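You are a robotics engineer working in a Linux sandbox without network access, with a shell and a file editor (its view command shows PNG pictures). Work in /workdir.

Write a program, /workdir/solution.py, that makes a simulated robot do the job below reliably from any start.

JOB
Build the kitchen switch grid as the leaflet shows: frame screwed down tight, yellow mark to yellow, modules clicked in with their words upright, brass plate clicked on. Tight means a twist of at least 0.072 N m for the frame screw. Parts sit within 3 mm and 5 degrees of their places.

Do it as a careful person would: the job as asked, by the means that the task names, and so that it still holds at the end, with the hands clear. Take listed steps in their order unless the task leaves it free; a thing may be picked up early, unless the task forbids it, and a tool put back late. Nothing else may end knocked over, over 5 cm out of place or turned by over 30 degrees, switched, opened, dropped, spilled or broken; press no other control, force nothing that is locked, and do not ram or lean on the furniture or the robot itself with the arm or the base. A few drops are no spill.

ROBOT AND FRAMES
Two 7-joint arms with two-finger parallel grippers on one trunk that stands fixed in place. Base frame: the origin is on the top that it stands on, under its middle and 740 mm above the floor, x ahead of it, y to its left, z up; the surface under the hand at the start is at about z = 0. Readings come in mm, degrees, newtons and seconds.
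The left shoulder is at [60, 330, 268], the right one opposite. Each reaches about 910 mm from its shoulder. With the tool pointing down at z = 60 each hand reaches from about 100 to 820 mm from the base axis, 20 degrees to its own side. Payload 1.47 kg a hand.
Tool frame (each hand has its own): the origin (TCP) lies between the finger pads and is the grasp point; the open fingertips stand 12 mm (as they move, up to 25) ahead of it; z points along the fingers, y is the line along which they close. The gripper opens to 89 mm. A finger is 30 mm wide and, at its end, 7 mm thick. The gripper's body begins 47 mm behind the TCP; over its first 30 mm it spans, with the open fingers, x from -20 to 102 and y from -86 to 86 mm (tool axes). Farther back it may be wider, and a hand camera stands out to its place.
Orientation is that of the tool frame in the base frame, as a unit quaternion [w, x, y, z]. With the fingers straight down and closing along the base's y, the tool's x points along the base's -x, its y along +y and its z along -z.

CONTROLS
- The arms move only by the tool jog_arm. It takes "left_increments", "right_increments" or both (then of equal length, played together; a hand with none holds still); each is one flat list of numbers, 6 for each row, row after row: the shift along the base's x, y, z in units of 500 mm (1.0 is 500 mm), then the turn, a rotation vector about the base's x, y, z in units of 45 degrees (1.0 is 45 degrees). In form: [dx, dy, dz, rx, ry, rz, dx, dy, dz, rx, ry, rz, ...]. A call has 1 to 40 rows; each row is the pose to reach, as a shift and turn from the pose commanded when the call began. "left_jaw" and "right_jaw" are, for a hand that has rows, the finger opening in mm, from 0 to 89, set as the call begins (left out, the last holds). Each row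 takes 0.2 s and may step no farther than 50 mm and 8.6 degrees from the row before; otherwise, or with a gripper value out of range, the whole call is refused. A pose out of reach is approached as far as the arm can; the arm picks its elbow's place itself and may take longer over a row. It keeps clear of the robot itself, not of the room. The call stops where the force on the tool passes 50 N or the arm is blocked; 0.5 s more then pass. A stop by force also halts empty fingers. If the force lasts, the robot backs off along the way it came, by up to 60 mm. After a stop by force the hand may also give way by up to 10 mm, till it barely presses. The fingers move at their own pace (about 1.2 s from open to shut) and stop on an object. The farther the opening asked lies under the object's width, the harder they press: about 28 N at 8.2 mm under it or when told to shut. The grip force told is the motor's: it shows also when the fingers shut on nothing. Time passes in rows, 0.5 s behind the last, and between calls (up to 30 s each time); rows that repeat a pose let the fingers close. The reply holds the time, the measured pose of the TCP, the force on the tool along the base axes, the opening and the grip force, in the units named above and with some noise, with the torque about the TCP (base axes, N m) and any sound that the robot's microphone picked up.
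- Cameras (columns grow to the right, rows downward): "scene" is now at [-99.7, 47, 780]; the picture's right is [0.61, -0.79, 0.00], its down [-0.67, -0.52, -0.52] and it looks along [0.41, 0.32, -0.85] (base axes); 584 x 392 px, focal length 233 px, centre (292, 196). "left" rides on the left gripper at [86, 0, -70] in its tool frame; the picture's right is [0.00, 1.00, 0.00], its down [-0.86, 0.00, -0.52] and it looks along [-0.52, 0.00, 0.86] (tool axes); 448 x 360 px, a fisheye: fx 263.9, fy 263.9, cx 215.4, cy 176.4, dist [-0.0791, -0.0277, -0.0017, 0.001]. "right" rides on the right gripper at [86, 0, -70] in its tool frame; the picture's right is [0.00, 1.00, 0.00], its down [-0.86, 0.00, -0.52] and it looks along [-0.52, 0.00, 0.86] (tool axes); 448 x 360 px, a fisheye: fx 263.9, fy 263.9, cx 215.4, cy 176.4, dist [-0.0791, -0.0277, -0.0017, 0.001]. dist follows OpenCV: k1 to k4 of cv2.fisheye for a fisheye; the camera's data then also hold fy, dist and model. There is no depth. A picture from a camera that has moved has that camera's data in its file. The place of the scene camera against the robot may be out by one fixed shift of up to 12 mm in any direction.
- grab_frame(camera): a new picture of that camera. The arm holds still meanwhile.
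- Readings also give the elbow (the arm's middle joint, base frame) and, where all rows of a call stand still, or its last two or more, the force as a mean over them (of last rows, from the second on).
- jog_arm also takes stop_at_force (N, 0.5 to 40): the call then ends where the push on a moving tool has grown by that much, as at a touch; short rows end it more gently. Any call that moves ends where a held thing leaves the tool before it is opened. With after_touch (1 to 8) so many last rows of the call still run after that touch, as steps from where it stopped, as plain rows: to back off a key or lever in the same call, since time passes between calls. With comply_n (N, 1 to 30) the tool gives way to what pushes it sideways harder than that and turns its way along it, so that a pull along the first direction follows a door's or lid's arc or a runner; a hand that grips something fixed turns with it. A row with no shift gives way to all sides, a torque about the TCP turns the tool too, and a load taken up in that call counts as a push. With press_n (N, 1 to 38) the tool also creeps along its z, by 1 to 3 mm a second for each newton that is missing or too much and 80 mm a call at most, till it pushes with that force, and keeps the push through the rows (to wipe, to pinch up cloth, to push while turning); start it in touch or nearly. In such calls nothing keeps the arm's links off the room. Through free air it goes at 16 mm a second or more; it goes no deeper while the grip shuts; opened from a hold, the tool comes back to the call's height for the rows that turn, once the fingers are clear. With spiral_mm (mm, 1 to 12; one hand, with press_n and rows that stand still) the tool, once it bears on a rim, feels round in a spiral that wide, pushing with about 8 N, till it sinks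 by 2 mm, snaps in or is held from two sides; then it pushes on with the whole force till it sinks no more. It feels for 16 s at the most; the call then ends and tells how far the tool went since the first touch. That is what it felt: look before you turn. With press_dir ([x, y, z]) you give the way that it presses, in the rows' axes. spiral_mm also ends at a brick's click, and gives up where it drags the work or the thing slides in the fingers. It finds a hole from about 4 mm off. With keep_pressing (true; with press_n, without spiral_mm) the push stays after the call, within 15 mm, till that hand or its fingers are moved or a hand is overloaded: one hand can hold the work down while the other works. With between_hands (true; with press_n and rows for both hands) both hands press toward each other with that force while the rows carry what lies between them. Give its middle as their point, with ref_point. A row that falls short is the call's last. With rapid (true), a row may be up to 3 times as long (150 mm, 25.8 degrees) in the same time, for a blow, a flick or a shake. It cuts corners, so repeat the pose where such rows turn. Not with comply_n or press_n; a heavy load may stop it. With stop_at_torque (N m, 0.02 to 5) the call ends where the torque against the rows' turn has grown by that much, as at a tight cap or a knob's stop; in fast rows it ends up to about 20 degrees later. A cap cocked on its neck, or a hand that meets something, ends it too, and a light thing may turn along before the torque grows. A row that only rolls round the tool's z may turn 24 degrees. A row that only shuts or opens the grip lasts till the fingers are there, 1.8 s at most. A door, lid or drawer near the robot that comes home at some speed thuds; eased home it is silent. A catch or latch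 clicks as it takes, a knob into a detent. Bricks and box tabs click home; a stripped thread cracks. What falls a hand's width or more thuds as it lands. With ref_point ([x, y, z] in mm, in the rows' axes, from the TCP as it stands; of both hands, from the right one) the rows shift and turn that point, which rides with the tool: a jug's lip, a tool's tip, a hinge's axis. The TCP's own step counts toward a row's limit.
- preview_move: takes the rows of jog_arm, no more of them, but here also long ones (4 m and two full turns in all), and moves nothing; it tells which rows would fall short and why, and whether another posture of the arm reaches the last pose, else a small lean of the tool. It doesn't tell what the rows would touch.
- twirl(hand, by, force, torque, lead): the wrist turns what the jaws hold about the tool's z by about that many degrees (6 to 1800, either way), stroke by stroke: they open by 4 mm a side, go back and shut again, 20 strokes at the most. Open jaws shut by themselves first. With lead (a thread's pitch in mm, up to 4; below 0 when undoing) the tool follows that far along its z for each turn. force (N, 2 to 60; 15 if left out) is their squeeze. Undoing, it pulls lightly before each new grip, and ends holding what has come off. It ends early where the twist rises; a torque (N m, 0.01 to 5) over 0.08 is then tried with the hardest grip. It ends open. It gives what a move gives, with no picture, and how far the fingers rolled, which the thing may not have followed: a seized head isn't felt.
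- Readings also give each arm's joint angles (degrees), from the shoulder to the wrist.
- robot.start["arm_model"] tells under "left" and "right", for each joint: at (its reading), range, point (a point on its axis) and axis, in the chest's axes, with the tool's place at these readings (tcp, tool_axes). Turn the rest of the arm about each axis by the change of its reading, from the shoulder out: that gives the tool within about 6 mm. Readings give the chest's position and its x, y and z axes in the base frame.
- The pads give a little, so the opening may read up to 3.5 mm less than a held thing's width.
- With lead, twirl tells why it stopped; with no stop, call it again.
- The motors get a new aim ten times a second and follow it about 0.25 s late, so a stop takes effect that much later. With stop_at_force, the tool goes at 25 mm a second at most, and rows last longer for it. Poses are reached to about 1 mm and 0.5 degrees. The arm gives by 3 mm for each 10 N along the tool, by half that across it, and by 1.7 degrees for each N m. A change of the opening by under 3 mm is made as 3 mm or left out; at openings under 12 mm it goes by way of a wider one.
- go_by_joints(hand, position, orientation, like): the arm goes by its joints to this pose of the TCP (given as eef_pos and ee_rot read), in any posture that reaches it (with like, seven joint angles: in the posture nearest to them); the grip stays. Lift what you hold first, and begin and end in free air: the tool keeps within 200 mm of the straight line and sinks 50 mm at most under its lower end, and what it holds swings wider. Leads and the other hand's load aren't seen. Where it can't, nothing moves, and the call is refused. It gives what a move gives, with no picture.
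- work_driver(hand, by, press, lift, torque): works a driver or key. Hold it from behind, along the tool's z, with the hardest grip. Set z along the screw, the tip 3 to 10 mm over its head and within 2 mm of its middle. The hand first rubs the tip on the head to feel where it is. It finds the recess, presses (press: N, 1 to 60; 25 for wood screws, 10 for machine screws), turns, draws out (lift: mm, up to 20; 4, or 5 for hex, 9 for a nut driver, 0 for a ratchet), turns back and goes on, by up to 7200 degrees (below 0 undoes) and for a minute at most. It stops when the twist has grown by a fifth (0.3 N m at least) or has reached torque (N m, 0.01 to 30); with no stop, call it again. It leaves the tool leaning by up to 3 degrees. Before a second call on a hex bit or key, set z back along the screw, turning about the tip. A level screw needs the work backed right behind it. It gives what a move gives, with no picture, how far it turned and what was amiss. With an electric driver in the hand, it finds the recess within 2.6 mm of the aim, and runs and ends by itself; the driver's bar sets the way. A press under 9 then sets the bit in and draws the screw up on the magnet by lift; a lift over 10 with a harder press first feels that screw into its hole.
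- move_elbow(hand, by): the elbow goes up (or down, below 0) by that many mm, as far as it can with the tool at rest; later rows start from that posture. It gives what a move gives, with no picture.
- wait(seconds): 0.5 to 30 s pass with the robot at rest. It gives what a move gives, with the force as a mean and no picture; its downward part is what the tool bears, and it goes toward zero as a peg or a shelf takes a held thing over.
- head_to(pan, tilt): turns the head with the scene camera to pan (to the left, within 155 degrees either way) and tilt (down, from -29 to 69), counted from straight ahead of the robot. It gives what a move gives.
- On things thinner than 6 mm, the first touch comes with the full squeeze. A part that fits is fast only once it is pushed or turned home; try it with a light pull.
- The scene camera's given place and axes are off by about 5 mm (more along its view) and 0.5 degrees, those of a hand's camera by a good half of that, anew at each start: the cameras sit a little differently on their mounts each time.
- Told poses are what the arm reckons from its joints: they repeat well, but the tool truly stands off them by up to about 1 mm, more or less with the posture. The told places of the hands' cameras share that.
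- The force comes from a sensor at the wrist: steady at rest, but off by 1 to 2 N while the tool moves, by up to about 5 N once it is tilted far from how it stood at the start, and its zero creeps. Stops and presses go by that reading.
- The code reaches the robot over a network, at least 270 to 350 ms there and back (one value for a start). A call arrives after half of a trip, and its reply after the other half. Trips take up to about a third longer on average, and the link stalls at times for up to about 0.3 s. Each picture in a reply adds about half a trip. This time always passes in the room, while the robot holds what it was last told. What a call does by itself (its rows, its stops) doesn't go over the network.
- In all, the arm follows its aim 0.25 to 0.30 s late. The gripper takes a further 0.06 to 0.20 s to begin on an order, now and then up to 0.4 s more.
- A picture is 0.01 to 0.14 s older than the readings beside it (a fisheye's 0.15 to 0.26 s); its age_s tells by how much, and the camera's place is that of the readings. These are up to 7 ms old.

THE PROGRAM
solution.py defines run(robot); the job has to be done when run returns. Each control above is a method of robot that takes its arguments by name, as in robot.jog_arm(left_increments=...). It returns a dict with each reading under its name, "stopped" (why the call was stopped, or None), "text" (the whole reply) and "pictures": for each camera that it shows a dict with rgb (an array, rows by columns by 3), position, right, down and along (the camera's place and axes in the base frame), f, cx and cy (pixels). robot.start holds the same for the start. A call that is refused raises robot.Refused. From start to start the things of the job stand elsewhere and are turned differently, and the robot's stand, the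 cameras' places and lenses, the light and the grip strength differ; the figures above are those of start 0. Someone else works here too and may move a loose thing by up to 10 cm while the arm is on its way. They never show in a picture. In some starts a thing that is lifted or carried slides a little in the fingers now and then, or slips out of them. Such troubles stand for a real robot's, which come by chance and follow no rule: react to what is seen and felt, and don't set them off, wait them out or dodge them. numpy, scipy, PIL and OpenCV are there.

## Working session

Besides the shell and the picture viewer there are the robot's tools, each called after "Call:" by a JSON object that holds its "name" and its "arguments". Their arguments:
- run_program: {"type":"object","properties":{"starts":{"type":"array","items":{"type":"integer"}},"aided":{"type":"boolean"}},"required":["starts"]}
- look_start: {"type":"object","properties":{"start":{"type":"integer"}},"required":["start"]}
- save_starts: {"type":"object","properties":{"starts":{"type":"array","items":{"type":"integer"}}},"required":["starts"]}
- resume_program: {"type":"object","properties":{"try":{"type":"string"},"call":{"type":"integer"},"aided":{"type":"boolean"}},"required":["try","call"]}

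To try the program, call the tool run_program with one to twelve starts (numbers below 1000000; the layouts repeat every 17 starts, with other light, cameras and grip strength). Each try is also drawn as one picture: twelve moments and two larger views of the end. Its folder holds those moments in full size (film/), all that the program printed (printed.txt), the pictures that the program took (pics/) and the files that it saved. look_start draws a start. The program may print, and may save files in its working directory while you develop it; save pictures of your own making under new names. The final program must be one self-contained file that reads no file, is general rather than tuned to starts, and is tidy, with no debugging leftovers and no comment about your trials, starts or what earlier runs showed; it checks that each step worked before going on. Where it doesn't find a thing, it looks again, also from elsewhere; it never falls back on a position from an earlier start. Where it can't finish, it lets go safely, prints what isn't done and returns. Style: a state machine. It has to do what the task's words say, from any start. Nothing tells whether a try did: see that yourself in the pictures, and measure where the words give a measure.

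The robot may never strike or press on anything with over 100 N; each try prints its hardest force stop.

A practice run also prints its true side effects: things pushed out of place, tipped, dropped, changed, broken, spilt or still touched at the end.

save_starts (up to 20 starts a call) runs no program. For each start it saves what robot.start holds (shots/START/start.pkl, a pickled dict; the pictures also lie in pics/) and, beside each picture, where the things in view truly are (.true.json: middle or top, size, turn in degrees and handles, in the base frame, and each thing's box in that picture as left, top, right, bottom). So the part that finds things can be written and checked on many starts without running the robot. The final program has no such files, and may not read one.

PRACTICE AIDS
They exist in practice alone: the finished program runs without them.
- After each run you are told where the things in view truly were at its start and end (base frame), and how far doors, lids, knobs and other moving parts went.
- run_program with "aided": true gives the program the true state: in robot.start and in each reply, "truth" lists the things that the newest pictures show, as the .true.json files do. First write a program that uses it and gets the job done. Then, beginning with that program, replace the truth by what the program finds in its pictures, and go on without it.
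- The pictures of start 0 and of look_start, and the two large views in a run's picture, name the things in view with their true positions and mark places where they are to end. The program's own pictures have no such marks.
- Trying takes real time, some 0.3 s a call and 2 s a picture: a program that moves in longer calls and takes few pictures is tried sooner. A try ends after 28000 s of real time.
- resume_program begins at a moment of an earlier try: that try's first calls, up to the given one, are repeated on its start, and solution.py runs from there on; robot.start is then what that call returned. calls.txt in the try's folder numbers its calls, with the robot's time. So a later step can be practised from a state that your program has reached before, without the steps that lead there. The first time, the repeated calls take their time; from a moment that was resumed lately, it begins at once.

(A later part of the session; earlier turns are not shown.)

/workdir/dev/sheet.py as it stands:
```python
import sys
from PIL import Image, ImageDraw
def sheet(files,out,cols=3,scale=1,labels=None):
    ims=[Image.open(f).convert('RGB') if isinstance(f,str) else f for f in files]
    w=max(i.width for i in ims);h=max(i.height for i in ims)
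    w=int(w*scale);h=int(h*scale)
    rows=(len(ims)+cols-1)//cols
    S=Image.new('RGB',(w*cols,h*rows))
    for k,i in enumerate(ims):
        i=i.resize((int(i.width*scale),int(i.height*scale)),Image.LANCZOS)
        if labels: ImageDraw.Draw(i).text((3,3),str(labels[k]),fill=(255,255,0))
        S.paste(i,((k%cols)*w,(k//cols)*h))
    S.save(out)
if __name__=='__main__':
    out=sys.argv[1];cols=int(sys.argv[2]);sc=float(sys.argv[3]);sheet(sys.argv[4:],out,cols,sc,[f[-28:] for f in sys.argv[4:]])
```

```bash
cd /workdir && ls && ls src dev runs && wc -l src/*.py dev/x1.py && cat src/s00_head.py src/s10_arm.py
```

```text
dev
pics
runs
shots
solution.py
src
start0
dev:
a.png
b.png
base.py
calL.npy
calR.npy
e1.py
e10.py
e11.py
e12.py
e13.py
e14.py
e15.py
e2.py
e3.py
e4.py
e5.py
e6.py
e7.py
e8.py
e9.py
flip.py
lay.py
lib.py
mock.py
pk.py
sheet.py
t1.py
t2.py
t3.py
t4.py
t5.py
t6.py
vis.py
x1.py

runs:
002_start1
003_start1
004_start1
005_start1
006_start1
007_start1
008_start1
009_start1
010_start1
011_start1
012_start1
013_start1
014_start1
015_start1
016_start1
017_start1
018_start1
019_start1
020_start1
021_start1
022_start1
023_start1

src:
s00_head.py
s10_arm.py
s20_rig.py
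   82 src/s00_head.py
  112 src/s10_arm.py
  253 src/s20_rig.py
   34 dev/x1.py
  481 total
"""Builds the kitchen switch grid: frame, two screws, six modules, brass plate.

Screws, modules and the driver lie on their sides, so one hand picks each up and hands it
to the other, which takes it end-on and fits it from above.  Lengths are in mm, angles in
degrees.  The box frame has x along a row of modules and y toward the yellow mark.
"""
import itertools
import re

import cv2
import numpy as np
from scipy.optimize import least_squares
from scipy.spatial.transform import Rotation

HANDS = ('left', 'right')
OTHER = {'left': 'right', 'right': 'left'}
X, Y, Z = np.eye(3)


class Trouble(Exception):
    """A step did not work out; the state machine decides what to do about it."""


# ---------------------------------------------------------------- poses (4 x 4 matrices)

def unit(v):
    v = np.asarray(v, float)
    return v / (np.linalg.norm(v, axis=-1, keepdims=True) + 1e-12)


def pose(position=(0, 0, 0), axes=None):
    T = np.eye(4)
    T[:3, 3] = position
    if axes is not None:
        T[:3, :3] = axes
    return T


def shift(x=0.0, y=0.0, z=0.0):
    return pose((x, y, z))


def turn(axis, degrees):
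    return pose(axes=cv2.Rodrigues(unit(axis) * np.radians(degrees))[0])


def flat(x, y, yaw, z=0.0):
    return shift(x, y, z) @ turn(Z, yaw)


def inverse(T):
    return pose(-T[:3, :3].T @ T[:3, 3], T[:3, :3].T)


def apply(T, points):
    return np.asarray(points, float) @ T[:3, :3].T + T[:3, 3]


def heading(v):
    return float(np.degrees(np.arctan2(v[1], v[0])))


def wrap(degrees, period=360.0):
    return (degrees + period / 2) % period - period / 2


def turn_between(A, B):
    """Rotation vector in degrees, about the base axes, that takes pose A to pose B."""
    return np.degrees(Rotation.from_matrix(B[:3, :3] @ A[:3, :3].T).as_rotvec())


def apart(A, B):
    return np.linalg.norm(A[:3, 3] - B[:3, 3]), np.linalg.norm(turn_between(A, B))


def down(position, yaw, tilt=0.0):
    """Tool pointing down with its camera looking along yaw; tilt leans the fingers that way."""
    return flat(*position[:2], yaw, position[2]) @ turn(Y, 180 - tilt)


def span(low, high, step):
    return np.arange(low, high + step / 2, step)


# ---------------------------------------------------------------- the robot's own shape

def chain(link, a, b, radius, count):
    return [(link, *p, radius) for p in np.linspace(a, b, count)]


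# Balls (link, x, y, z, radius) that fill the right arm standing straight up; the left mirrors it.
ARM_BALLS = np.array(
    chain(0, (0, 0, 20), (0, 0, 140), 50, 4) + chain(1, (0, 0, 185), (0, 0, 268), 50, 3)
    + chain(2, (0, 72, 268), (0, 80, 385), 48, 4) + chain(2, (0, 40, 385), (0, 0, 385), 46, 2)
    + chain(2, (0, 0, 425), (0, 0, 465), 46, 2) + chain(3, (5, 0, 505), (52, 0, 561), 46, 3)
    + chain(4, (52, -68, 561), (-25, -72, 695), 46, 4) + chain(4, (-25, -35, 695), (-25, 0, 700), 43, 2)
    + chain(5, (-25, 0, 745), (-25, 0, 785), 42, 2) + chain(5, (-25, -35, 825), (-25, -62, 903), 36, 3)
    + chain(6, (-25, -5, 903), (-60, 10, 903), 42, 2) + chain(6, (-101, 0, 890), (-101, 0, 980), 42, 4))


def finger_reach(opening):
    """How far the fingertips stand ahead of the TCP."""
    return float(np.interp(opening, (0, 20, 34, 45, 60, 75, 89), (23.6, 24.4, 24, 22.8, 20.2, 16.5, 11.4)))


def hand_balls(opening):
    """Balls (x, y, z, radius) in the tool frame that fill the gripper and its camera."""
    tip, half = finger_reach(opening), opening / 2
    balls = [(0, y, z, r) for y, z, r in ((0, -135, 42), (-18, -112, 38), (18, -112, 38), (0, -75, 26),
                                          (-32, -78, 26), (32, -78, 26))]
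    balls += [(86, 0, -70, 21), (70, 0, -100, 14), (50, 0, -125, 14)]
    for side in (-1, 1):
        balls += [(x, side * (half + 3.5), tip - 3.5, 3.5) for x in (-11.5, -6, 0, 6, 11.5)]
        balls += [(x, side * (half + 5.5), tip - z, 5.5) for x in (-9.5, 0, 9.5) for z in (14, 25, 36)]
        balls += [(x, side * (half + out), tip - z, 12) for x in (-6, 6)
                  for out, z in ((14, 50), (28, 60), (26 - half / 4, 80))]
    return np.array(balls, float)


POST_BALLS = np.array([(0, 0, 20, 52), (0, 0, 60, 40), (45, 0, 95, 28), (10, 0, 100, 32)]
                      + [(*p, 24) for p in np.linspace((0, 0, 130), (-150, 0, 760), 20)], float)


class Arm:
    """Kinematics of one arm, for many postures at once."""

    def __init__(self, model, chest):
        self.limits = np.array(model['range'], float)
        self.points = np.array(model['point']) + chest
        self.axes = unit(model['axis'])
        self.tool = pose(np.array(model['tcp']) + chest,
                         Rotation.from_matrix(np.transpose(model['tool_axes'])).as_matrix())
        upright = self.links(-np.array([model['at']], float))[0]
        self.points = np.array([apply(T, p) for T, p in zip(upright, self.points)])
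        self.axes = np.array([T[:3, :3] @ a for T, a in zip(upright, self.axes)])
        self.tool = upright[7] @ self.tool
        self.foot = self.points[0] * (1, 1, 0)
        self.sense = np.sign(self.axes.sum(1))

    def links(self, q):
        """Motion of the foot and the seven links away from the upright posture."""
        a = np.radians(q)[..., None, None]
        K = np.cross(np.eye(3), self.axes[:, None, :])
        R = np.eye(3) + np.sin(a) * K + (1 - np.cos(a)) * (K @ K)
        T = np.tile(np.eye(4), (len(q), 8, 1, 1))
        T[:, 1:, :3, :3] = R
        T[:, 1:, :3, 3] = self.points - np.einsum('njab,jb->nja', R, self.points)
        for j in range(2, 8):
            T[:, j] = T[:, j - 1] @ T[:, j]
        return T

    def tcp(self, q):
        return self.links(np.array([q], float))[0, 7] @ self.tool

    def solve(self, goals, start=None, swing=0.0):
        """Joint angles for the tool poses, and which of them are reached within the limits."""
        goals = np.asarray(goals)
        if start is None:
            out = goals[:, :3, 3] - 200 * goals[:, :3, 2] - self.foot
            q = np.tile([0, -15, swing, 130, 0, 65, 0.0], (len(goals), 1))
            q[:, 0] = np.degrees(np.arctan2(out[:, 1], out[:, 0])) * self.sense[0] - 0.8 * swing
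            now = self.links(q)[:, 7] @ self.tool
            x = np.einsum('nab,na->nb', now[:, :3, :3], goals[:, :3, 0])
            q[:, 6] = np.degrees(np.arctan2(x[:, 1], x[:, 0])) * self.sense[6]
        else:
            q = np.array(np.broadcast_to(start, (len(goals), 7)), float)
        for _ in range(22):
            T = self.links(q)
            now = T[:, 7] @ self.tool
            axes = np.einsum('njab,jb->nja', T[:, :7, :3, :3], self.axes)
            points = np.einsum('njab,jb->nja', T[:, :7, :3, :3], self.points) + T[:, :7, :3, 3]
            twist = Rotation.from_matrix(goals[:, :3, :3] @ now[:, :3, :3].transpose(0, 2, 1)).as_rotvec()
            error = np.c_[goals[:, :3, 3] - now[:, :3, 3], 200 * twist]
            J = np.concatenate([np.cross(axes, now[:, None, :3, 3] - points), 200 * axes], 2)
            J[:, 2] = 0
            step = J @ np.linalg.solve(J.transpose(0, 2, 1) @ J + 60 * np.eye(6), error[..., None])
            step = np.degrees(step[..., 0])
            q += step / np.maximum(1, np.abs(step).max(1, keepdims=True) / 25)
            q[:, 1::2] = np.clip(q[:, 1::2], self.limits[1::2, 0] + (3, 28, 3), self.limits[1::2, 1] - 3)
        if start is None:
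            q[:, ::2] = wrap(q[:, ::2])
        return q, (np.linalg.norm(error, axis=1) < 0.7) & (np.abs(q[:, ::2]) < 168).all(1)

    def balls(self, q, opening, load=None):
        """Centres, radii and link numbers of the balls of arm, gripper (7) and load (8)."""
        T = self.links(np.atleast_2d(q))
        hand = hand_balls(opening)
        link = np.r_[ARM_BALLS[:, 0], [7] * len(hand)]
        if load is not None:
            hand, link = np.r_[hand, load], np.r_[link, [8] * len(load)]
        centres = np.r_[ARM_BALLS[:, 1:4] * (1, self.sense[0], 1) + self.foot, apply(self.tool, hand[:, :3])]
        T = T[:, np.minimum(link, 7).astype(int)]
        centres = np.einsum('nkab,kb->nka', T[..., :3, :3], centres) + T[..., :3, 3]
        return centres, np.r_[ARM_BALLS[:, 4], hand[:, 3]], link
```

```bash
cd /workdir && cat src/s20_rig.py dev/x1.py dev/lib.py dev/mock.py
```

```text
# ---------------------------------------------------------------- moving the arms

SELF_GAP = 10.0    # between parts of the robot
ROOM_GAP = 22.0    # between a travelling arm and the things on the table

# Postures for the arm that is not needed; the last ones turn its shoulder housing away.
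PARKS = np.array([(a, -25, 0, 130, 0, 75, 0) for a in (-30, -10, -50, 10, 30)]
                 + [(s, 0, a - s, 108, 0, 72, 0) for s in (-110, -155, 125) for a in (-25, 0, -45)
                    if abs(a - s) < 165], float)


class Room:
    """The things to keep clear of, as boxes: name -> list of (pose of the middle, half size)."""

    def __init__(self):
        self.boxes = {}

    def put(self, name, T, boxes):
        self.boxes[name] = [(T @ pose(np.add(low, high) / 2), np.subtract(high, low) / 2) for low, high in boxes]

    def drop(self, name):
        self.boxes.pop(name, None)

    def distance(self, points, skip=()):
        nearest = np.full(points.shape[:-1], 999.0)
        for name, boxes in self.boxes.items():
            for T, half in () if name in skip else boxes:
                out = np.abs((points - T[:3, 3]) @ T[:3, :3]) - half
                d = np.linalg.norm(np.maximum(out, 0), axis=-1) + np.minimum(out.max(-1), 0)
                nearest = np.minimum(nearest, d)
        return nearest


def ball_gap(centres, radii, others, other_radii):
    """Least gap between the balls of each posture and some fixed balls."""
    d2 = (centres ** 2).sum(-1)[..., None] + (others ** 2).sum(-1)[..., None, :] \
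        - 2 * centres @ np.swapaxes(others, -1, -2)
    return (np.sqrt(np.maximum(d2, 0)) - radii[:, None] - other_radii).min((-1, -2))


class Rig:
    """The robot's controls, with poses as matrices and paths that keep clear of the room."""

    def __init__(self, robot):
        self.robot, self.now, self.room = robot, robot.start, Room()
        chest = np.array(self.now['chest position'])
        self.arms = {h: Arm(self.now['arm_model'][h], chest) for h in HANDS}
        self.aim = {h: self.tool(h) for h in HANDS}
        self.load = dict.fromkeys(HANDS)

    def call(self, control, **arguments):
        try:
            reply = getattr(self.robot, control)(**arguments)
        except self.robot.Refused as refusal:
            raise Trouble(f'{control} was refused: {refusal}') from None
        if 'left_eef_pos' in reply:
            self.now = reply
        return reply

    def tool(self, hand):
        w, x, y, z = self.now[hand + '_ee_rot']
        return pose(self.now[hand + '_eef_pos'], Rotation.from_quat([x, y, z, w]).as_matrix())

    def joints(self, hand):
        return np.array(self.now[hand + '_joint angles'], float)

    def width(self, hand):
        return self.now[hand + '_grip_width']

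    def balls(self, hand, q=None, opening=None):
        return self.arms[hand].balls(self.joints(hand) if q is None else q,
                                     self.width(hand) if opening is None else opening, self.load[hand])

    # -- clearances

    def room_gap(self, hand, q, opening=None, skip=()):
        centres, radii, link = self.balls(hand, q, opening)
        centres, radii = centres[:, link > 2], radii[link > 2]
        return (np.minimum(self.room.distance(centres, skip), centres[..., 2]) - radii).min(1)

    def body_gap(self, hand, q, opening=None):
        """Gap to the post, to the other arm's foot and to the arm's own lower links."""
        centres, radii, link = self.balls(hand, q, opening)
        fixed = np.r_[POST_BALLS, ARM_BALLS[ARM_BALLS[:, 0] < 2, 1:] + np.r_[self.arms[OTHER[hand]].foot, 0]]
        return np.minimum(ball_gap(centres[:, link > 2], radii[link > 2], fixed[:, :3], fixed[:, 3]),
                          ball_gap(centres[:, link > 5], radii[link > 5], centres[:, link < 3], radii[link < 3]))

    def arm_gap(self, hand, q, other_q=None, opening=None):
        centres, radii, link = self.balls(hand, q, opening)
        others, other_radii, _ = self.balls(OTHER[hand], other_q)
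        return ball_gap(centres[:, link > 1], radii[link > 1], others[0], other_radii)

    def postures(self, hand, goals, opening=None, skip=(), gap=4.0, swings=(0, 30, -30)):
        """For each run of tool poses (goals[i][j]): joint angles, and their worth (below 0: unfit)."""
        goals = np.asarray(goals)
        arm = self.arms[hand]
        best, worth = np.zeros((*goals.shape[:2], 7)), np.full(len(goals), -999.0)
        for swing in swings:
            todo = np.flatnonzero(worth < 8)
            if not len(todo):
                break
            q, run, value = None, [], np.full(len(todo), 25.0)
            for j in range(goals.shape[1]):
                q, reached = arm.solve(goals[todo, j], q, swing)
                value = np.min([value, np.where(reached, 164 - np.abs(q[:, 6]), -99),
                                self.body_gap(hand, q, opening) - SELF_GAP,
                                4 * (self.room_gap(hand, q, opening, skip) - gap)], 0)
                run.append(q)
            better = value > worth[todo] + (3 if swing else 0) * (worth[todo] > 0)
            best[todo[better]], worth[todo[better]] = np.stack(run, 1)[better], value[better]
        return best, worth

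    # -- long moves, by the joints

    def leg_is_clear(self, hand, a, b, room_gap):
        q = np.linspace(a, b, 3 + int(np.abs(b - a).max() / 5))
        tcp = (self.arms[hand].links(q)[:, 7] @ self.arms[hand].tool)[:, :3, 3]
        if (np.linalg.norm(tcp - np.linspace(tcp[0], tcp[-1], len(q)), axis=1).max() > 160
                or tcp[:, 2].min() < min(tcp[0, 2], tcp[-1, 2]) - 35):
            return False
        from_ends = np.linalg.norm(tcp[:, None] - tcp[[0, -1]], axis=2)
        for gap, wanted in ((self.room_gap, room_gap), (self.body_gap, SELF_GAP + 6), (self.arm_gap, SELF_GAP + 12)):
            g = gap(hand, q)
            if (g < np.minimum(wanted, (g[[0, -1]] - 1.5 + 0.04 * from_ends).min(1))).any():
                return False
        return True

    def route(self, hand, goal):
        """The cheapest chain of clear joint moves to a posture, or None."""
        arm, here = self.arms[hand], self.joints(hand)
        if self.leg_is_clear(hand, here, goal, ROOM_GAP):
            return [goal]
        nodes = [here, goal]
        for q in (here, goal):
            T = arm.tcp(q)
            moves = [shift(z=70), shift(z=160), pose(-70 * T[:3, 2])]
            moves += [pose(70 * np.array([np.cos(a), np.sin(a), 0.7])) for a in np.radians(range(0, 360, 60))]
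            lifted, reached = arm.solve([m @ T for m in moves], q)
            nodes += list(lifted[reached])
        for azimuth in range(-40, 101, 28):
            for lean, bend in ((-25, 125), (5, 95)):
                nodes.append(np.array([azimuth, lean, 0, bend, 0, 180 - lean - bend, (here[6] + goal[6]) / 2]))
        nodes = np.array(nodes)
        free = np.min([self.room_gap(hand, nodes), self.body_gap(hand, nodes), self.arm_gap(hand, nodes)], 0)
        nodes = nodes[(free > SELF_GAP + 8) | (np.arange(len(nodes)) < 2)]
        cost = np.abs(nodes[:, None] - nodes) @ [1, 1, 0.5, 1, 0.3, 0.3, 0.2] + 40
        frontier, done = [(cost[0, j] + cost[j, 1], cost[0, j], [0, j]) for j in range(2, len(nodes))], {0}
        while frontier:
            frontier.sort(key=lambda entry: -entry[0])
            _, spent, path = frontier.pop()
            i = path[-1]
            if i in done or not self.leg_is_clear(hand, nodes[path[-2]], nodes[i], ROOM_GAP):
                continue
            if i == 1:
                return list(nodes[path[1:]])
            done.add(i)
            frontier += [(spent + cost[i, j] + cost[j, 1] * (j != 1), spent + cost[i, j], path + [j])
                         for j in range(len(nodes)) if j not in done]
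        return None

    def follow(self, hand, route):
        for q in route:
            T = self.arms[hand].tcp(q)
            x, y, z, w = Rotation.from_matrix(T[:3, :3]).as_quat().tolist()
            reply = self.call('go_by_joints', hand=hand, position=T[:3, 3].tolist(), orientation=[w, x, y, z],
                              like=q.tolist())
            self.aim[hand] = self.tool(hand)
            if reply['stopped']:
                raise Trouble(f'the {hand} arm was stopped on its way: {reply["stopped"]}')

    def park(self, hand, busy, opening=None):
        """Move this arm to where it leaves most room for the postures 'busy' of the other."""
        parks = PARKS.copy()
        parks[:, 6] = np.clip(self.joints(hand)[6], -130, 130)
        parks = parks[self.room_gap(hand, parks) > ROOM_GAP]
        gaps = np.array([self.arm_gap(OTHER[hand], busy, q, opening).min() for q in parks])
        enough = min(70, gaps.max(initial=0) - 4)
        for i in np.argsort(-np.minimum(gaps, enough), kind='stable')[:5]:
            if np.abs(parks[i] - self.joints(hand)).max() < 12:
                return
            route = self.route(hand, parks[i])
            if route:
                return self.follow(hand, route)

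    def travel(self, hand, run, opening=None, together=False):
        """Go to the first of some postures; unless they work together, the other arm makes room for all."""
        run = np.atleast_2d(run)
        if not together and self.arm_gap(hand, run, opening=opening).min() < 45:
            self.park(OTHER[hand], run, opening)
        route = self.route(hand, run[0])
        if not route and not together:
            self.park(OTHER[hand], np.r_[run, np.linspace(self.joints(hand), run[0], 8)], opening)
            route = self.route(hand, run[0])
        if not route:
            raise Trouble(f'no clear way for the {hand} arm')
        self.follow(hand, route)

    def reach(self, hand, runs, opening=None, skip=(), gap=4.0, together=False):
        """Travel to the start of the first of several runs of tool poses that the arm can do."""
        q, worth = self.postures(hand, runs, opening, skip, gap)
        trouble = Trouble(f'out of reach of the {hand} arm')
        for i in np.argsort(-np.minimum(worth, 8), kind='stable')[:4]:
            if worth[i] > 0:
                try:
                    self.travel(hand, q[i], opening, together)
                    return i
                except Trouble as refusal:
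                    trouble = refusal
        raise trouble

    # -- short moves, in a straight line

    def jog(self, hand, goal=None, step=30.0, hold=0, jaw=None, **options):
        start = self.aim[hand]
        goal = start if goal is None else goal
        way, rotation = goal[:3, 3] - start[:3, 3], turn_between(start, goal)
        count = int(np.clip(np.ceil(max(np.linalg.norm(way) / step, np.linalg.norm(rotation) / 7)), 1, 40 - hold))
        rows = np.outer(np.minimum(np.arange(1, count + hold + 1) / count, 1), np.r_[way / 500, rotation / 45])
        options[hand + '_increments'] = rows.ravel().tolist()
        if jaw is not None:
            options[hand + '_jaw'] = float(jaw)
        reply = self.call('jog_arm', **options)
        missed = reply['stopped'] or 'press_n' in options or apart(goal, self.tool(hand))[0] > 1.5
        self.aim[hand] = self.tool(hand) if missed else goal
        return reply

    def move(self, hand, goal, step=30.0, jaw=None):
        """A straight move through free air that has to arrive."""
        for _ in range(3):
            reply = self.jog(hand, goal, step, 1, jaw)
            off, angle = apart(goal, self.tool(hand))
            if reply['stopped']:
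                raise Trouble(f'the {hand} hand was stopped: {reply["stopped"]}')
            if off < 1.5 and angle < 1.2:
                return
            self.aim[hand] = self.tool(hand)
        if off > 4 or angle > 3:
            raise Trouble(f'the {hand} hand falls short by {off:.0f} mm')

    def touch(self, hand, goal, force=3.0, step=2.0):
        """Feel along a straight line; tells whether the hand met something."""
        return bool(self.jog(hand, goal, step, stop_at_force=force)['stopped'])

    def jaws(self, hand, opening):
        self.jog(hand, hold=2, jaw=opening)
        return self.width(hand)

    def press(self, hand, force, rows, give=2.0):
        """Push along the fingers without side load; tells whether something clicked."""
        reply = self.jog(hand, hold=rows, press_n=force, comply_n=give)
        return bool(re.search('snap|click', reply['text']))


import pickle,time
def snap(rig,cam,tag):
    r=rig.call('grab_frame',camera=cam);d=dict(r['pictures'][cam]);d['cam']=cam;d['truth']=r.get('truth')
    d['read']={k:v for k,v in rig.now.items() if k not in('pictures','text','truth','arm_model')}
    snap.n=getattr(snap,'n',0)+1
    pickle.dump(d,open(f'{snap.n:03d}_{tag}.pkl','wb'))
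CAMERA=np.array([86,0,-70.]);SIGHT=np.array([-.5175,0,.8557])
def eye(target,distance,yaw,tilt):
    T=down((0,0,0),yaw,tilt);return pose(np.array(target)-T[:3,:3]@(CAMERA+SIGHT*distance))@T
def run(robot):
    rig=Rig(robot);tr={t['name']:t for t in robot.start['truth']}
    b=tr['screw block'];box=flat(*b['centre'][:2],b['yaw'])@shift(-215,-75)
    l=tr.get('leaflet');L=flat(*l['centre'][:2],l['yaw']) if l else box@shift(140,300)
    rig.room.put('leaflet',L@shift(0,-96)@turn(X,54),[((-215,0,-120),(215,330,3))])
    rig.room.put('box',box,[((-120,-105,0),(120,108,24)),((-73,-73,0),(73,73,60))])
    yaw0=heading(box[:3,1])
    def view(hs,target,dist,yaws,tilt,tag):
        for h in hs:
            runs=[[eye(target,dist,y,tilt)] for y in yaws]
            try:
                t=time.process_time();i=rig.reach(h,runs,gap=25);snap(rig,h,tag);print(tag,h,np.round(target),yaws[i],rig.now['t'],round(time.process_time()-t,2));return
            except Trouble as e: print('  !',tag,h,np.round(target),e)
    pts=[apply(box,(x,y,0)) for k,x in enumerate((-290,-80,130,340)) for y in (-210,-30,150)[::1 if k%2 else -1]]
    for p in pts:
        hs=('left','right') if p[1]>0 else ('right','left')
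        view(hs,p,310,[0,60,-60,110,-110,180],-28,'survey')
    for h in ('right','left'):
        az=heading(box[:3,3]-rig.arms[h].foot)
        for dy,tilt in ((-110,0),(-30,-5),(40,5),(110,-10)):
            view([h],apply(box,(0,0,45)),215,[az+dy,az+dy*.7],tilt,'box')
    rig.park('left',rig.joints('right'));rig.park('right',rig.joints('left'))
    rig.call('head_to',pan=0,tilt=62);snap(rig,'scene','scene')
import glob,sys,pickle,json
sys.path.insert(0,'/workdir/dev')
for _f in sorted(glob.glob('/workdir/src/s*.py')): exec(compile(open(_f).read(),_f,'exec'))
from PIL import Image
from sheet import sheet
def load(f): return pickle.load(open(f,'rb'))
np.set_printoptions(precision=2,suppress=True,linewidth=170)
from lib import *
class Mock:
    class Refused(Exception): pass
    def __init__(s,n):
        s.start=load(f'/workdir/shots/{n}/start.pkl');import lay;s.start['truth']=lay.things(n)
        s.now=dict(s.start);s.A={h:Arm(s.start['arm_model'][h],np.array(s.start['chest position'])) for h in HANDS};s.n=0
    def set(s,h,q):
        T=s.A[h].tcp(q);x,y,z,w=Rotation.from_matrix(T[:3,:3]).as_quat();s.now=dict(s.now);s.n+=1
        s.now.update({h+'_eef_pos':list(T[:3,3]),h+'_ee_rot':[w,x,y,z],h+'_joint angles':list(q),'stopped':None,'text':'','t':s.n});return s.now
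    def go_by_joints(s,hand,position,orientation,like): return s.set(hand,np.array(like))
    def grab_frame(s,camera): return {'pictures':s.start['pictures']}
    def head_to(s,**k): return s.now
```

```bash
cd /workdir && cat src/s*.py dev/x1.py > solution.py && python3 -c "import ast;ast.parse(open('solution.py').read())" && cat dev/vis.py dev/lay.py dev/pk.py dev/sheet.py
```

```text
import sys; sys.path.insert(0,'/workdir/dev')
from base import *
from pk import load
import glob
from scipy.optimize import least_squares
from scipy.ndimage import map_coordinates
from PIL import Image
from sheet import sheet
class View:
    def __init__(s,p,cal=None):
        s.p=p;s.rgb=p['rgb'];s.pos0=np.array(p['position'],float)
        s.R0=Rot.from_matrix(np.array([p['right'],p['down'],p['along']],float).T).as_matrix()
        s.f=p['f'];s.c=np.array([p['cx'],p['cy']]);s.k=p.get('dist');s.setcal(np.zeros(6) if cal is None else cal)
        s.img=cv2.GaussianBlur(s.rgb.astype(np.float32),(0,0),.6)
    def setcal(s,c):
        s.pos=s.pos0+s.R0@c[:3];s.R=s.R0@cv2.Rodrigues(np.radians(c[3:6]))[0]
        s.cc=s.c+(c[6:8] if len(c)>6 else 0); s.ff=s.f+(c[8] if len(c)>8 else 0)
    def project(s,P):
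        q=(np.asarray(P,float)-s.pos)@s.R
        if s.k is None: return q[...,:2]/q[...,2:]*s.ff+s.cc
        r=np.hypot(q[...,0],q[...,1])+1e-9;t=np.arctan2(r,q[...,2]);t2=t*t;k=s.k
        d=t*(1+t2*(k[0]+t2*(k[1]+t2*(k[2]+t2*k[3]))))
        return q[...,:2]*(d/r)[...,None]*s.ff+s.cc
    def rays(s,uv):
        m=(np.asarray(uv,float)-s.cc)/s.ff
        if s.k is None: d=np.concatenate([m,np.ones_like(m[...,:1])],-1)
        else:
            r=np.hypot(m[...,0],m[...,1])+1e-9;k=s.k;T=np.linspace(0,1.3,400);t2=T*T
            t=np.interp(r,T*(1+t2*(k[0]+t2*(k[1]+t2*(k[2]+t2*k[3])))),T)
            d=np.concatenate([m*(np.sin(t)/r)[...,None],np.cos(t)[...,None]],-1)
        return d@s.R.T
    def plane(s,uv,z):
        d=s.rays(uv);return s.pos+d*((z-s.pos[2])/d[...,2])[...,None]
    def ortho(s,c,ax,ay,hw,hh,res):
        u=np.arange(-hw,hw+1e-6,res);v=np.arange(hh,-hh-1e-6,-res)
        P=np.array(c)+u[None,:,None]*ax+v[:,None,None]*ay
        uv=s.project(P).astype(np.float32)
        return cv2.remap(s.rgb,uv[...,0],uv[...,1],cv2.INTER_CUBIC)
def sample(img,uv):
    sh=uv.shape[:-1];m=uv.reshape(-1,1,2).astype(np.float32)
    o=[cv2.remap(img,m[i:i+30000],None,cv2.INTER_LINEAR,borderMode=cv2.BORDER_REPLICATE) for i in range(0,len(m),30000)]
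    return np.concatenate(o).reshape(*sh,-1)
def segs(S,n):
    S=np.array(S,float);P=[];T=[]
    for (a,b),k in zip(S,n):
        t=(np.arange(k)+1)/(k+1);P.append(a+(b-a)*t[:,None]);T.append(np.tile((b-a)/np.linalg.norm(b-a),(k,1)))
    return np.vstack(P),np.vstack(T)
def rect(x0,x1,y0,y1,z):
    c=[(x0,y0,z),(x1,y0,z),(x1,y1,z),(x0,y1,z)];return [(c[i],c[(i+1)%4]) for i in range(4)]
def circ(x,y,z,r,n=12):
    a=np.arange(n)*2*np.pi/n
    return np.c_[x+r*np.cos(a),y+r*np.sin(a),z+0*a],np.c_[-np.sin(a),np.cos(a),0*a]
def search(v,P,T,rad):
    uv=v.project(P);t=v.project(P+T*.5)-uv;t/=np.linalg.norm(t,axis=1)[:,None]+1e-9;n=np.c_[-t[:,1],t[:,0]]
    o=np.arange(-rad-1,rad+1.01,.25)
    g=uv[:,None,None]+o[None,:,None,None]*n[:,None,None]+np.array([-1,0,1])[None,None,:,None]*t[:,None,None]
    pr=np.sqrt(sample(v.img,g).mean(2)+8)
    G=np.linalg.norm(pr[:,4:]-pr[:,:-4],axis=2);oo=o[2:-2]
    pk=(G[:,1:-1]>=G[:,:-2])&(G[:,1:-1]>=G[:,2:])
    sc=np.where(pk,G[:,1:-1]*np.exp(-.5*(oo[1:-1]/rad*1.3)**2),0);i=sc.argmax(1)+1;r=np.arange(len(P))
    a,b,c=G[r,i-1],G[r,i],G[r,i+1];d=oo[i]+.125*(a-c)/np.minimum(a-2*b+c,-1e-6)
    ok=(sc.max(1)>.35)&(pr.min((1,2))>0)&(uv[:,0]>10)&(uv[:,0]<437)&(uv[:,1]>4)&(uv[:,1]<300)
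    return uv+n*d[:,None],n,ok
def draw(v,P,sc=3,crop=None,pts=None):
    im=cv2.resize(v.rgb,None,fx=sc,fy=sc,interpolation=cv2.INTER_CUBIC)
    for u in v.project(P): cv2.circle(im,tuple(np.int32((u+.5)*sc*16-8)),16,(0,255,0),-1,cv2.LINE_AA,4)
    if crop is not None:
        u=v.project(P);lo=np.maximum((u.min(0)-crop)*sc,0).astype(int);hi=((u.max(0)+crop)*sc).astype(int);im=im[lo[1]:hi[1],lo[0]:hi[0]]
    return Image.fromarray(im).rotate(180)
def bundle(V,model,x0,free,rads=(8,5,3,2,2),calfree=6,cal0=None,prior=.02):
    """model(dict)->list of (P,T) ; x0 dict"""
    x=dict(x0);cal=np.zeros(9) if cal0 is None else cal0.copy()
    for rad in rads:
        obs=[]
        for v in V:
            v.setcal(cal);P,T=model(x,v);obs.append(search(v,P,T,rad))
        def res(p):
            y=dict(x);y.update(zip(free,p));c=cal.copy();c[:calfree]=p[len(free):];r=[]
            for v,(uv,n,ok) in zip(V,obs):
                v.setcal(c);r.append(((v.project(model(y,v)[0])-uv)*n).sum(1)[ok])
            return np.concatenate(r+[c[:calfree]*prior])
        o=least_squares(res,[x[k] for k in free]+list(cal[:calfree]),loss='cauchy',f_scale=max(.3,rad/6))
        x.update(zip(free,o.x));cal[:calfree]=o.x[len(free):]
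    for v in V: v.setcal(cal)
    print({k:round(float(x[k]),2) for k in free},'cal',np.round(cal,2),'med',np.median(abs(o.fun)).round(3),'inl',(abs(o.fun)<.7).mean().round(2))
    return x,cal
def place(P,T,x,y,yaw):
    R=rot(Z,yaw);return P@R.T+[x,y,0],T@R.T
from vis import *
import pickle
def things(s):
    out={}
    for c in ('scene','left','right'):
        for t in json.load(open(f'/workdir/shots/{s}/pics/000_{c}.true.json'))['things']:
            out[(t['name'],tuple(t['centre']))]=t
    return list(out.values())
if __name__=='__main__':
  ims=[]
  for s in range(17):
    st=pickle.load(open(f'../shots/{s}/start.pkl','rb'))
    v=View(st['pictures']['scene']);res=2.8
    im=v.ortho([400,0,15],-Y,X,700,520,res).copy()
    def px(p): return tuple(np.int32([(700-p[1])/res,(920-p[0])/res]))
    for t in things(s):
        a=np.radians(t['yaw']);ax=np.array([np.cos(a),np.sin(a)]);ay=np.array([-np.sin(a),np.cos(a)])
        w,l=t['size'][0]/2,t['size'][1]/2
        if t['tilt']>45: w=t['size'][2]/2
        c=np.array(t['centre'][:2])
        col=(255,0,255) if 'frame screw' in t['name'] else (0,255,0)
        cv2.polylines(im,[np.array([px(c+i*w*ax+j*l*ay) for i,j in((1,1),(1,-1),(-1,-1),(-1,1))])],True,col,1)
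        if t['size'][1]==42: cv2.line(im,px(c),px(c-45*ax),(255,255,0),1)
    for y in(330,-330):
        cv2.circle(im,px((60,y)),int(60/res),(0,0,255),1);cv2.circle(im,px((60,y)),int(185/res),(0,0,255),1)
    cv2.circle(im,px((0,0)),int(45/res),(0,0,255),1)
    ims.append(Image.fromarray(im))
  sheet(ims[:9],'a.png',3,1.3,list(range(9)));sheet(ims[9:],'b.png',3,1.3,list(range(9,17)))
import pickle,glob,sys,numpy as np,cv2
sys.path.insert(0,'/workdir/dev')
from sheet import sheet
from PIL import Image
def load(f): return pickle.load(open(f,'rb'))
def show(files,out='/workdir/dev/a.png',cols=3,sc=1.4,crop=None):
    ims=[]
    for f in files:
        d=load(f); im=Image.fromarray(d['rgb'])
        if 'dist' in d: im=im.rotate(180)
        if crop: im=im.crop(crop)
        ims.append(im)
    sheet(ims,out,cols,sc,[f.split('/')[-1] for f in files])
if __name__=='__main__':
    a=sys.argv[1:]; crop=None
    if a[2].startswith('c='): crop=tuple(map(int,a.pop(2)[2:].split(',')))
    show(a[2:],cols=int(a[0]),sc=float(a[1]),crop=crop)
import sys
from PIL import Image, ImageDraw
def sheet(files,out,cols=3,scale=1,labels=None):
    ims=[Image.open(f).convert('RGB') if isinstance(f,str) else f for f in files]
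    w=max(i.width for i in ims);h=max(i.height for i in ims)
    w=int(w*scale);h=int(h*scale)
    rows=(len(ims)+cols-1)//cols
    S=Image.new('RGB',(w*cols,h*rows))
    for k,i in enumerate(ims):
        i=i.resize((int(i.width*scale),int(i.height*scale)),Image.LANCZOS)
        if labels: ImageDraw.Draw(i).text((3,3),str(labels[k]),fill=(255,255,0))
        S.paste(i,((k%cols)*w,(k//cols)*h))
    S.save(out)
if __name__=='__main__':
    out=sys.argv[1];cols=int(sys.argv[2]);sc=float(sys.argv[3]);sheet(sys.argv[4:],out,cols,sc,[f[-28:] for f in sys.argv[4:]])
```

Call:
{"name": "run_program", "arguments": {"starts": [0,8], "aided": true}}

```text
start 0: the program ran to its end; ended at 81 s after 44 calls; force stops 0; side effects: none; picture: runs/024_start0/film.png
truly, at the start (base frame, mm): grid frame middle [177.0, 540.0, 28.0], turned -102.0 degrees; frame screw middle [140.0, -25.0, 3.0], turned -170.0 degrees; frame screw middle [233.0, -42.0, 4.0], turned -75.0 degrees; oven switch middle [17.0, 103.0, 13.0], turned 91.0 degrees; hob switch middle [424.0, 45.0, 13.0], turned 67.0 degrees; fridge switch middle [245.0, 136.0, 13.0], turned -172.0 degrees; neon indicator middle [257.0, 56.0, 13.0], turned 88.0 degrees; fuse module middle [171.0, 68.0, 12.0], turned -62.0 degrees; fuse module middle [103.0, 175.0, 12.0], turned 57.0 degrees; brass cover plate middle [426.0, 553.0, 27.0], turned -61.0 degrees; batten rest middle [426.0, 553.0, 11.0], turned -61.0 degrees; leaflet middle [573.0, 217.0, 133.0], turned -89.0 degrees; screw block middle [365.0, 85.0, 10.0], turned -90.0 degrees; batten rest middle [177.0, 540.0, 11.0], turned -102.0 degrees; cross screwdriver middle [302.0, -129.0, 15.0], turned -23.0 degrees
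truly, at the end (base frame, mm): grid frame middle [177.0, 540.0, 28.0], turned -102.0 degrees; frame screw middle [140.0, -25.0, 3.0], turned -170.0 degrees; frame screw middle [233.0, -42.0, 4.0], turned -75.0 degrees; oven switch middle [17.0, 103.0, 13.0], turned 91.0 degrees; hob switch middle [424.0, 45.0, 13.0], turned 67.0 degrees; fridge switch middle [245.0, 136.0, 13.0], turned -172.0 degrees; neon indicator middle [257.0, 56.0, 13.0], turned 88.0 degrees; fuse module middle [171.0, 68.0, 12.0], turned -62.0 degrees; fuse module middle [103.0, 175.0, 12.0], turned 57.0 degrees; brass cover plate middle [426.0, 553.0, 27.0], turned -61.0 degrees; batten rest middle [426.0, 553.0, 11.0], turned -61.0 degrees; batten rest middle [177.0, 540.0, 11.0], turned -102.0 degrees; leaflet middle [573.0, 217.0, 133.0], turned -89.0 degrees
survey left [440. 590.   0.] 0 1.7 0.02
survey left [260. 590.   0.] 0 4.8 0.03
survey left [ 80. 590.   0.] 0 6.9 0.03
  ! survey left [ 80. 380.   0.] out of reach of the left arm
  ! survey right [ 80. 380.   0.] out of reach of the right arm
survey left [260. 380.   0.] 60 14.8 0.04
survey left [440. 380.   0.] 60 17.8 0.03
survey left [440. 170.   0.] 60 19.9 0.03
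survey left [260. 170.   0.] 0 23.4 0.03
survey left [ 80. 170.   0.] 0 25.6 0.03
survey right [ 80. -40.   0.] 0 30.9 0.04
survey right [260. -40.   0.] 0 33.7 0.03
survey right [440. -40.   0.] 0 36.0 0.03
box right [290. 300.  45.] -40.050236871373 40.0 0.02
box right [290. 300.  45.] 39.949763128627 43.1 0.02
box right [290. 300.  45.] 109.949763128627 50.2 0.03
box right [290. 300.  45.] 179.949763128627 52.8 0.02
box left [290. 300.  45.] -117.38241356263123 63.5 0.06
box left [290. 300.  45.] -37.38241356263123 66.7 0.03
box left [290. 300.  45.] 32.61758643736877 73.6 0.02
box left [290. 300.  45.] 102.61758643736877 76.0 0.01

start 8: the program ran to its end; ended at 90 s after 45 calls; force stops 0; side effects: none; picture: runs/024_start8/film.png
truly, at the start (base frame, mm): grid frame middle [768.0, 67.0, 28.0], turned -159.0 degrees; frame screw middle [305.0, -46.0, 3.0], turned 89.0 degrees; frame screw middle [322.0, 63.0, 3.0], turned -89.0 degrees; oven switch middle [282.0, 177.0, 13.0], turned 171.0 degrees; hob switch middle [389.0, -184.0, 13.0], turned -93.0 degrees; fridge switch middle [406.0, 136.0, 13.0], turned 97.0 degrees; neon indicator middle [231.0, -147.0, 13.0], turned -141.0 degrees; fuse module middle [603.0, 87.0, 12.0], turned -15.0 degrees; fuse module middle [506.0, 130.0, 12.0], turned -163.0 degrees; brass cover plate middle [820.0, -203.0, 27.0], turned 179.0 degrees; leaflet middle [458.0, -350.0, 133.0], turned -176.0 degrees; screw block middle [335.0, -115.0, 10.0], turned 180.0 degrees; cross screwdriver middle [127.0, 1.0, 15.0], turned -108.0 degrees
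truly, at the end (base frame, mm): grid frame middle [768.0, 67.0, 28.0], turned -159.0 degrees; frame screw middle [305.0, -46.0, 3.0], turned 89.0 degrees; frame screw middle [322.0, 63.0, 3.0], turned -89.0 degrees; oven switch middle [282.0, 177.0, 13.0], turned 171.0 degrees; hob switch middle [389.0, -184.0, 13.0], turned -93.0 degrees; fridge switch middle [406.0, 136.0, 13.0], turned 97.0 degrees; neon indicator middle [231.0, -147.0, 13.0], turned -141.0 degrees; fuse module middle [603.0, 87.0, 12.0], turned -15.0 degrees; fuse module middle [506.0, 130.0, 12.0], turned -163.0 degrees; brass cover plate middle [820.0, -203.0, 27.0], turned 179.0 degrees; leaflet middle [458.0, -350.0, 133.0], turned -176.0 degrees
survey right [ 840. -190.    0.] 180 5.2 0.05
  ! survey right [840. -10.   0.] out of reach of the right arm
  ! survey left [840. -10.   0.] out of reach of the left arm
survey left [840. 170.   0.] 180 9.8 0.04
survey left [630. 170.   0.] 60 14.0 0.03
survey right [630. -10.   0.] -60 18.0 0.03
survey right [ 630. -190.    0.] 60 24.1 0.04
survey right [ 420. -190.    0.] 60 27.3 0.03
survey right [420. -10.   0.] 0 34.7 0.04
survey left [420. 170.   0.] 60 37.4 0.03
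survey left [210. 170.   0.] 0 39.5 0.03
survey right [210. -10.   0.] 0 44.3 0.04
survey right [ 210. -190.    0.] 0 46.4 0.03
box right [550. -40.  45.] -79.39005512271632 49.5 0.02
box right [550. -40.  45.] 0.6099448772836773 52.7 0.02
box right [550. -40.  45.] 70.60994487728368 59.8 0.03
box right [550. -40.  45.] 140.60994487728368 62.4 0.02
box left [550. -40.  45.] -147.06397439016524 72.0 0.06
box left [550. -40.  45.] -67.06397439016523 75.1 0.03
box left [550. -40.  45.] 2.936025609834772 82.2 0.02
box left [550. -40.  45.] 72.93602560983477 84.8 0.02
```

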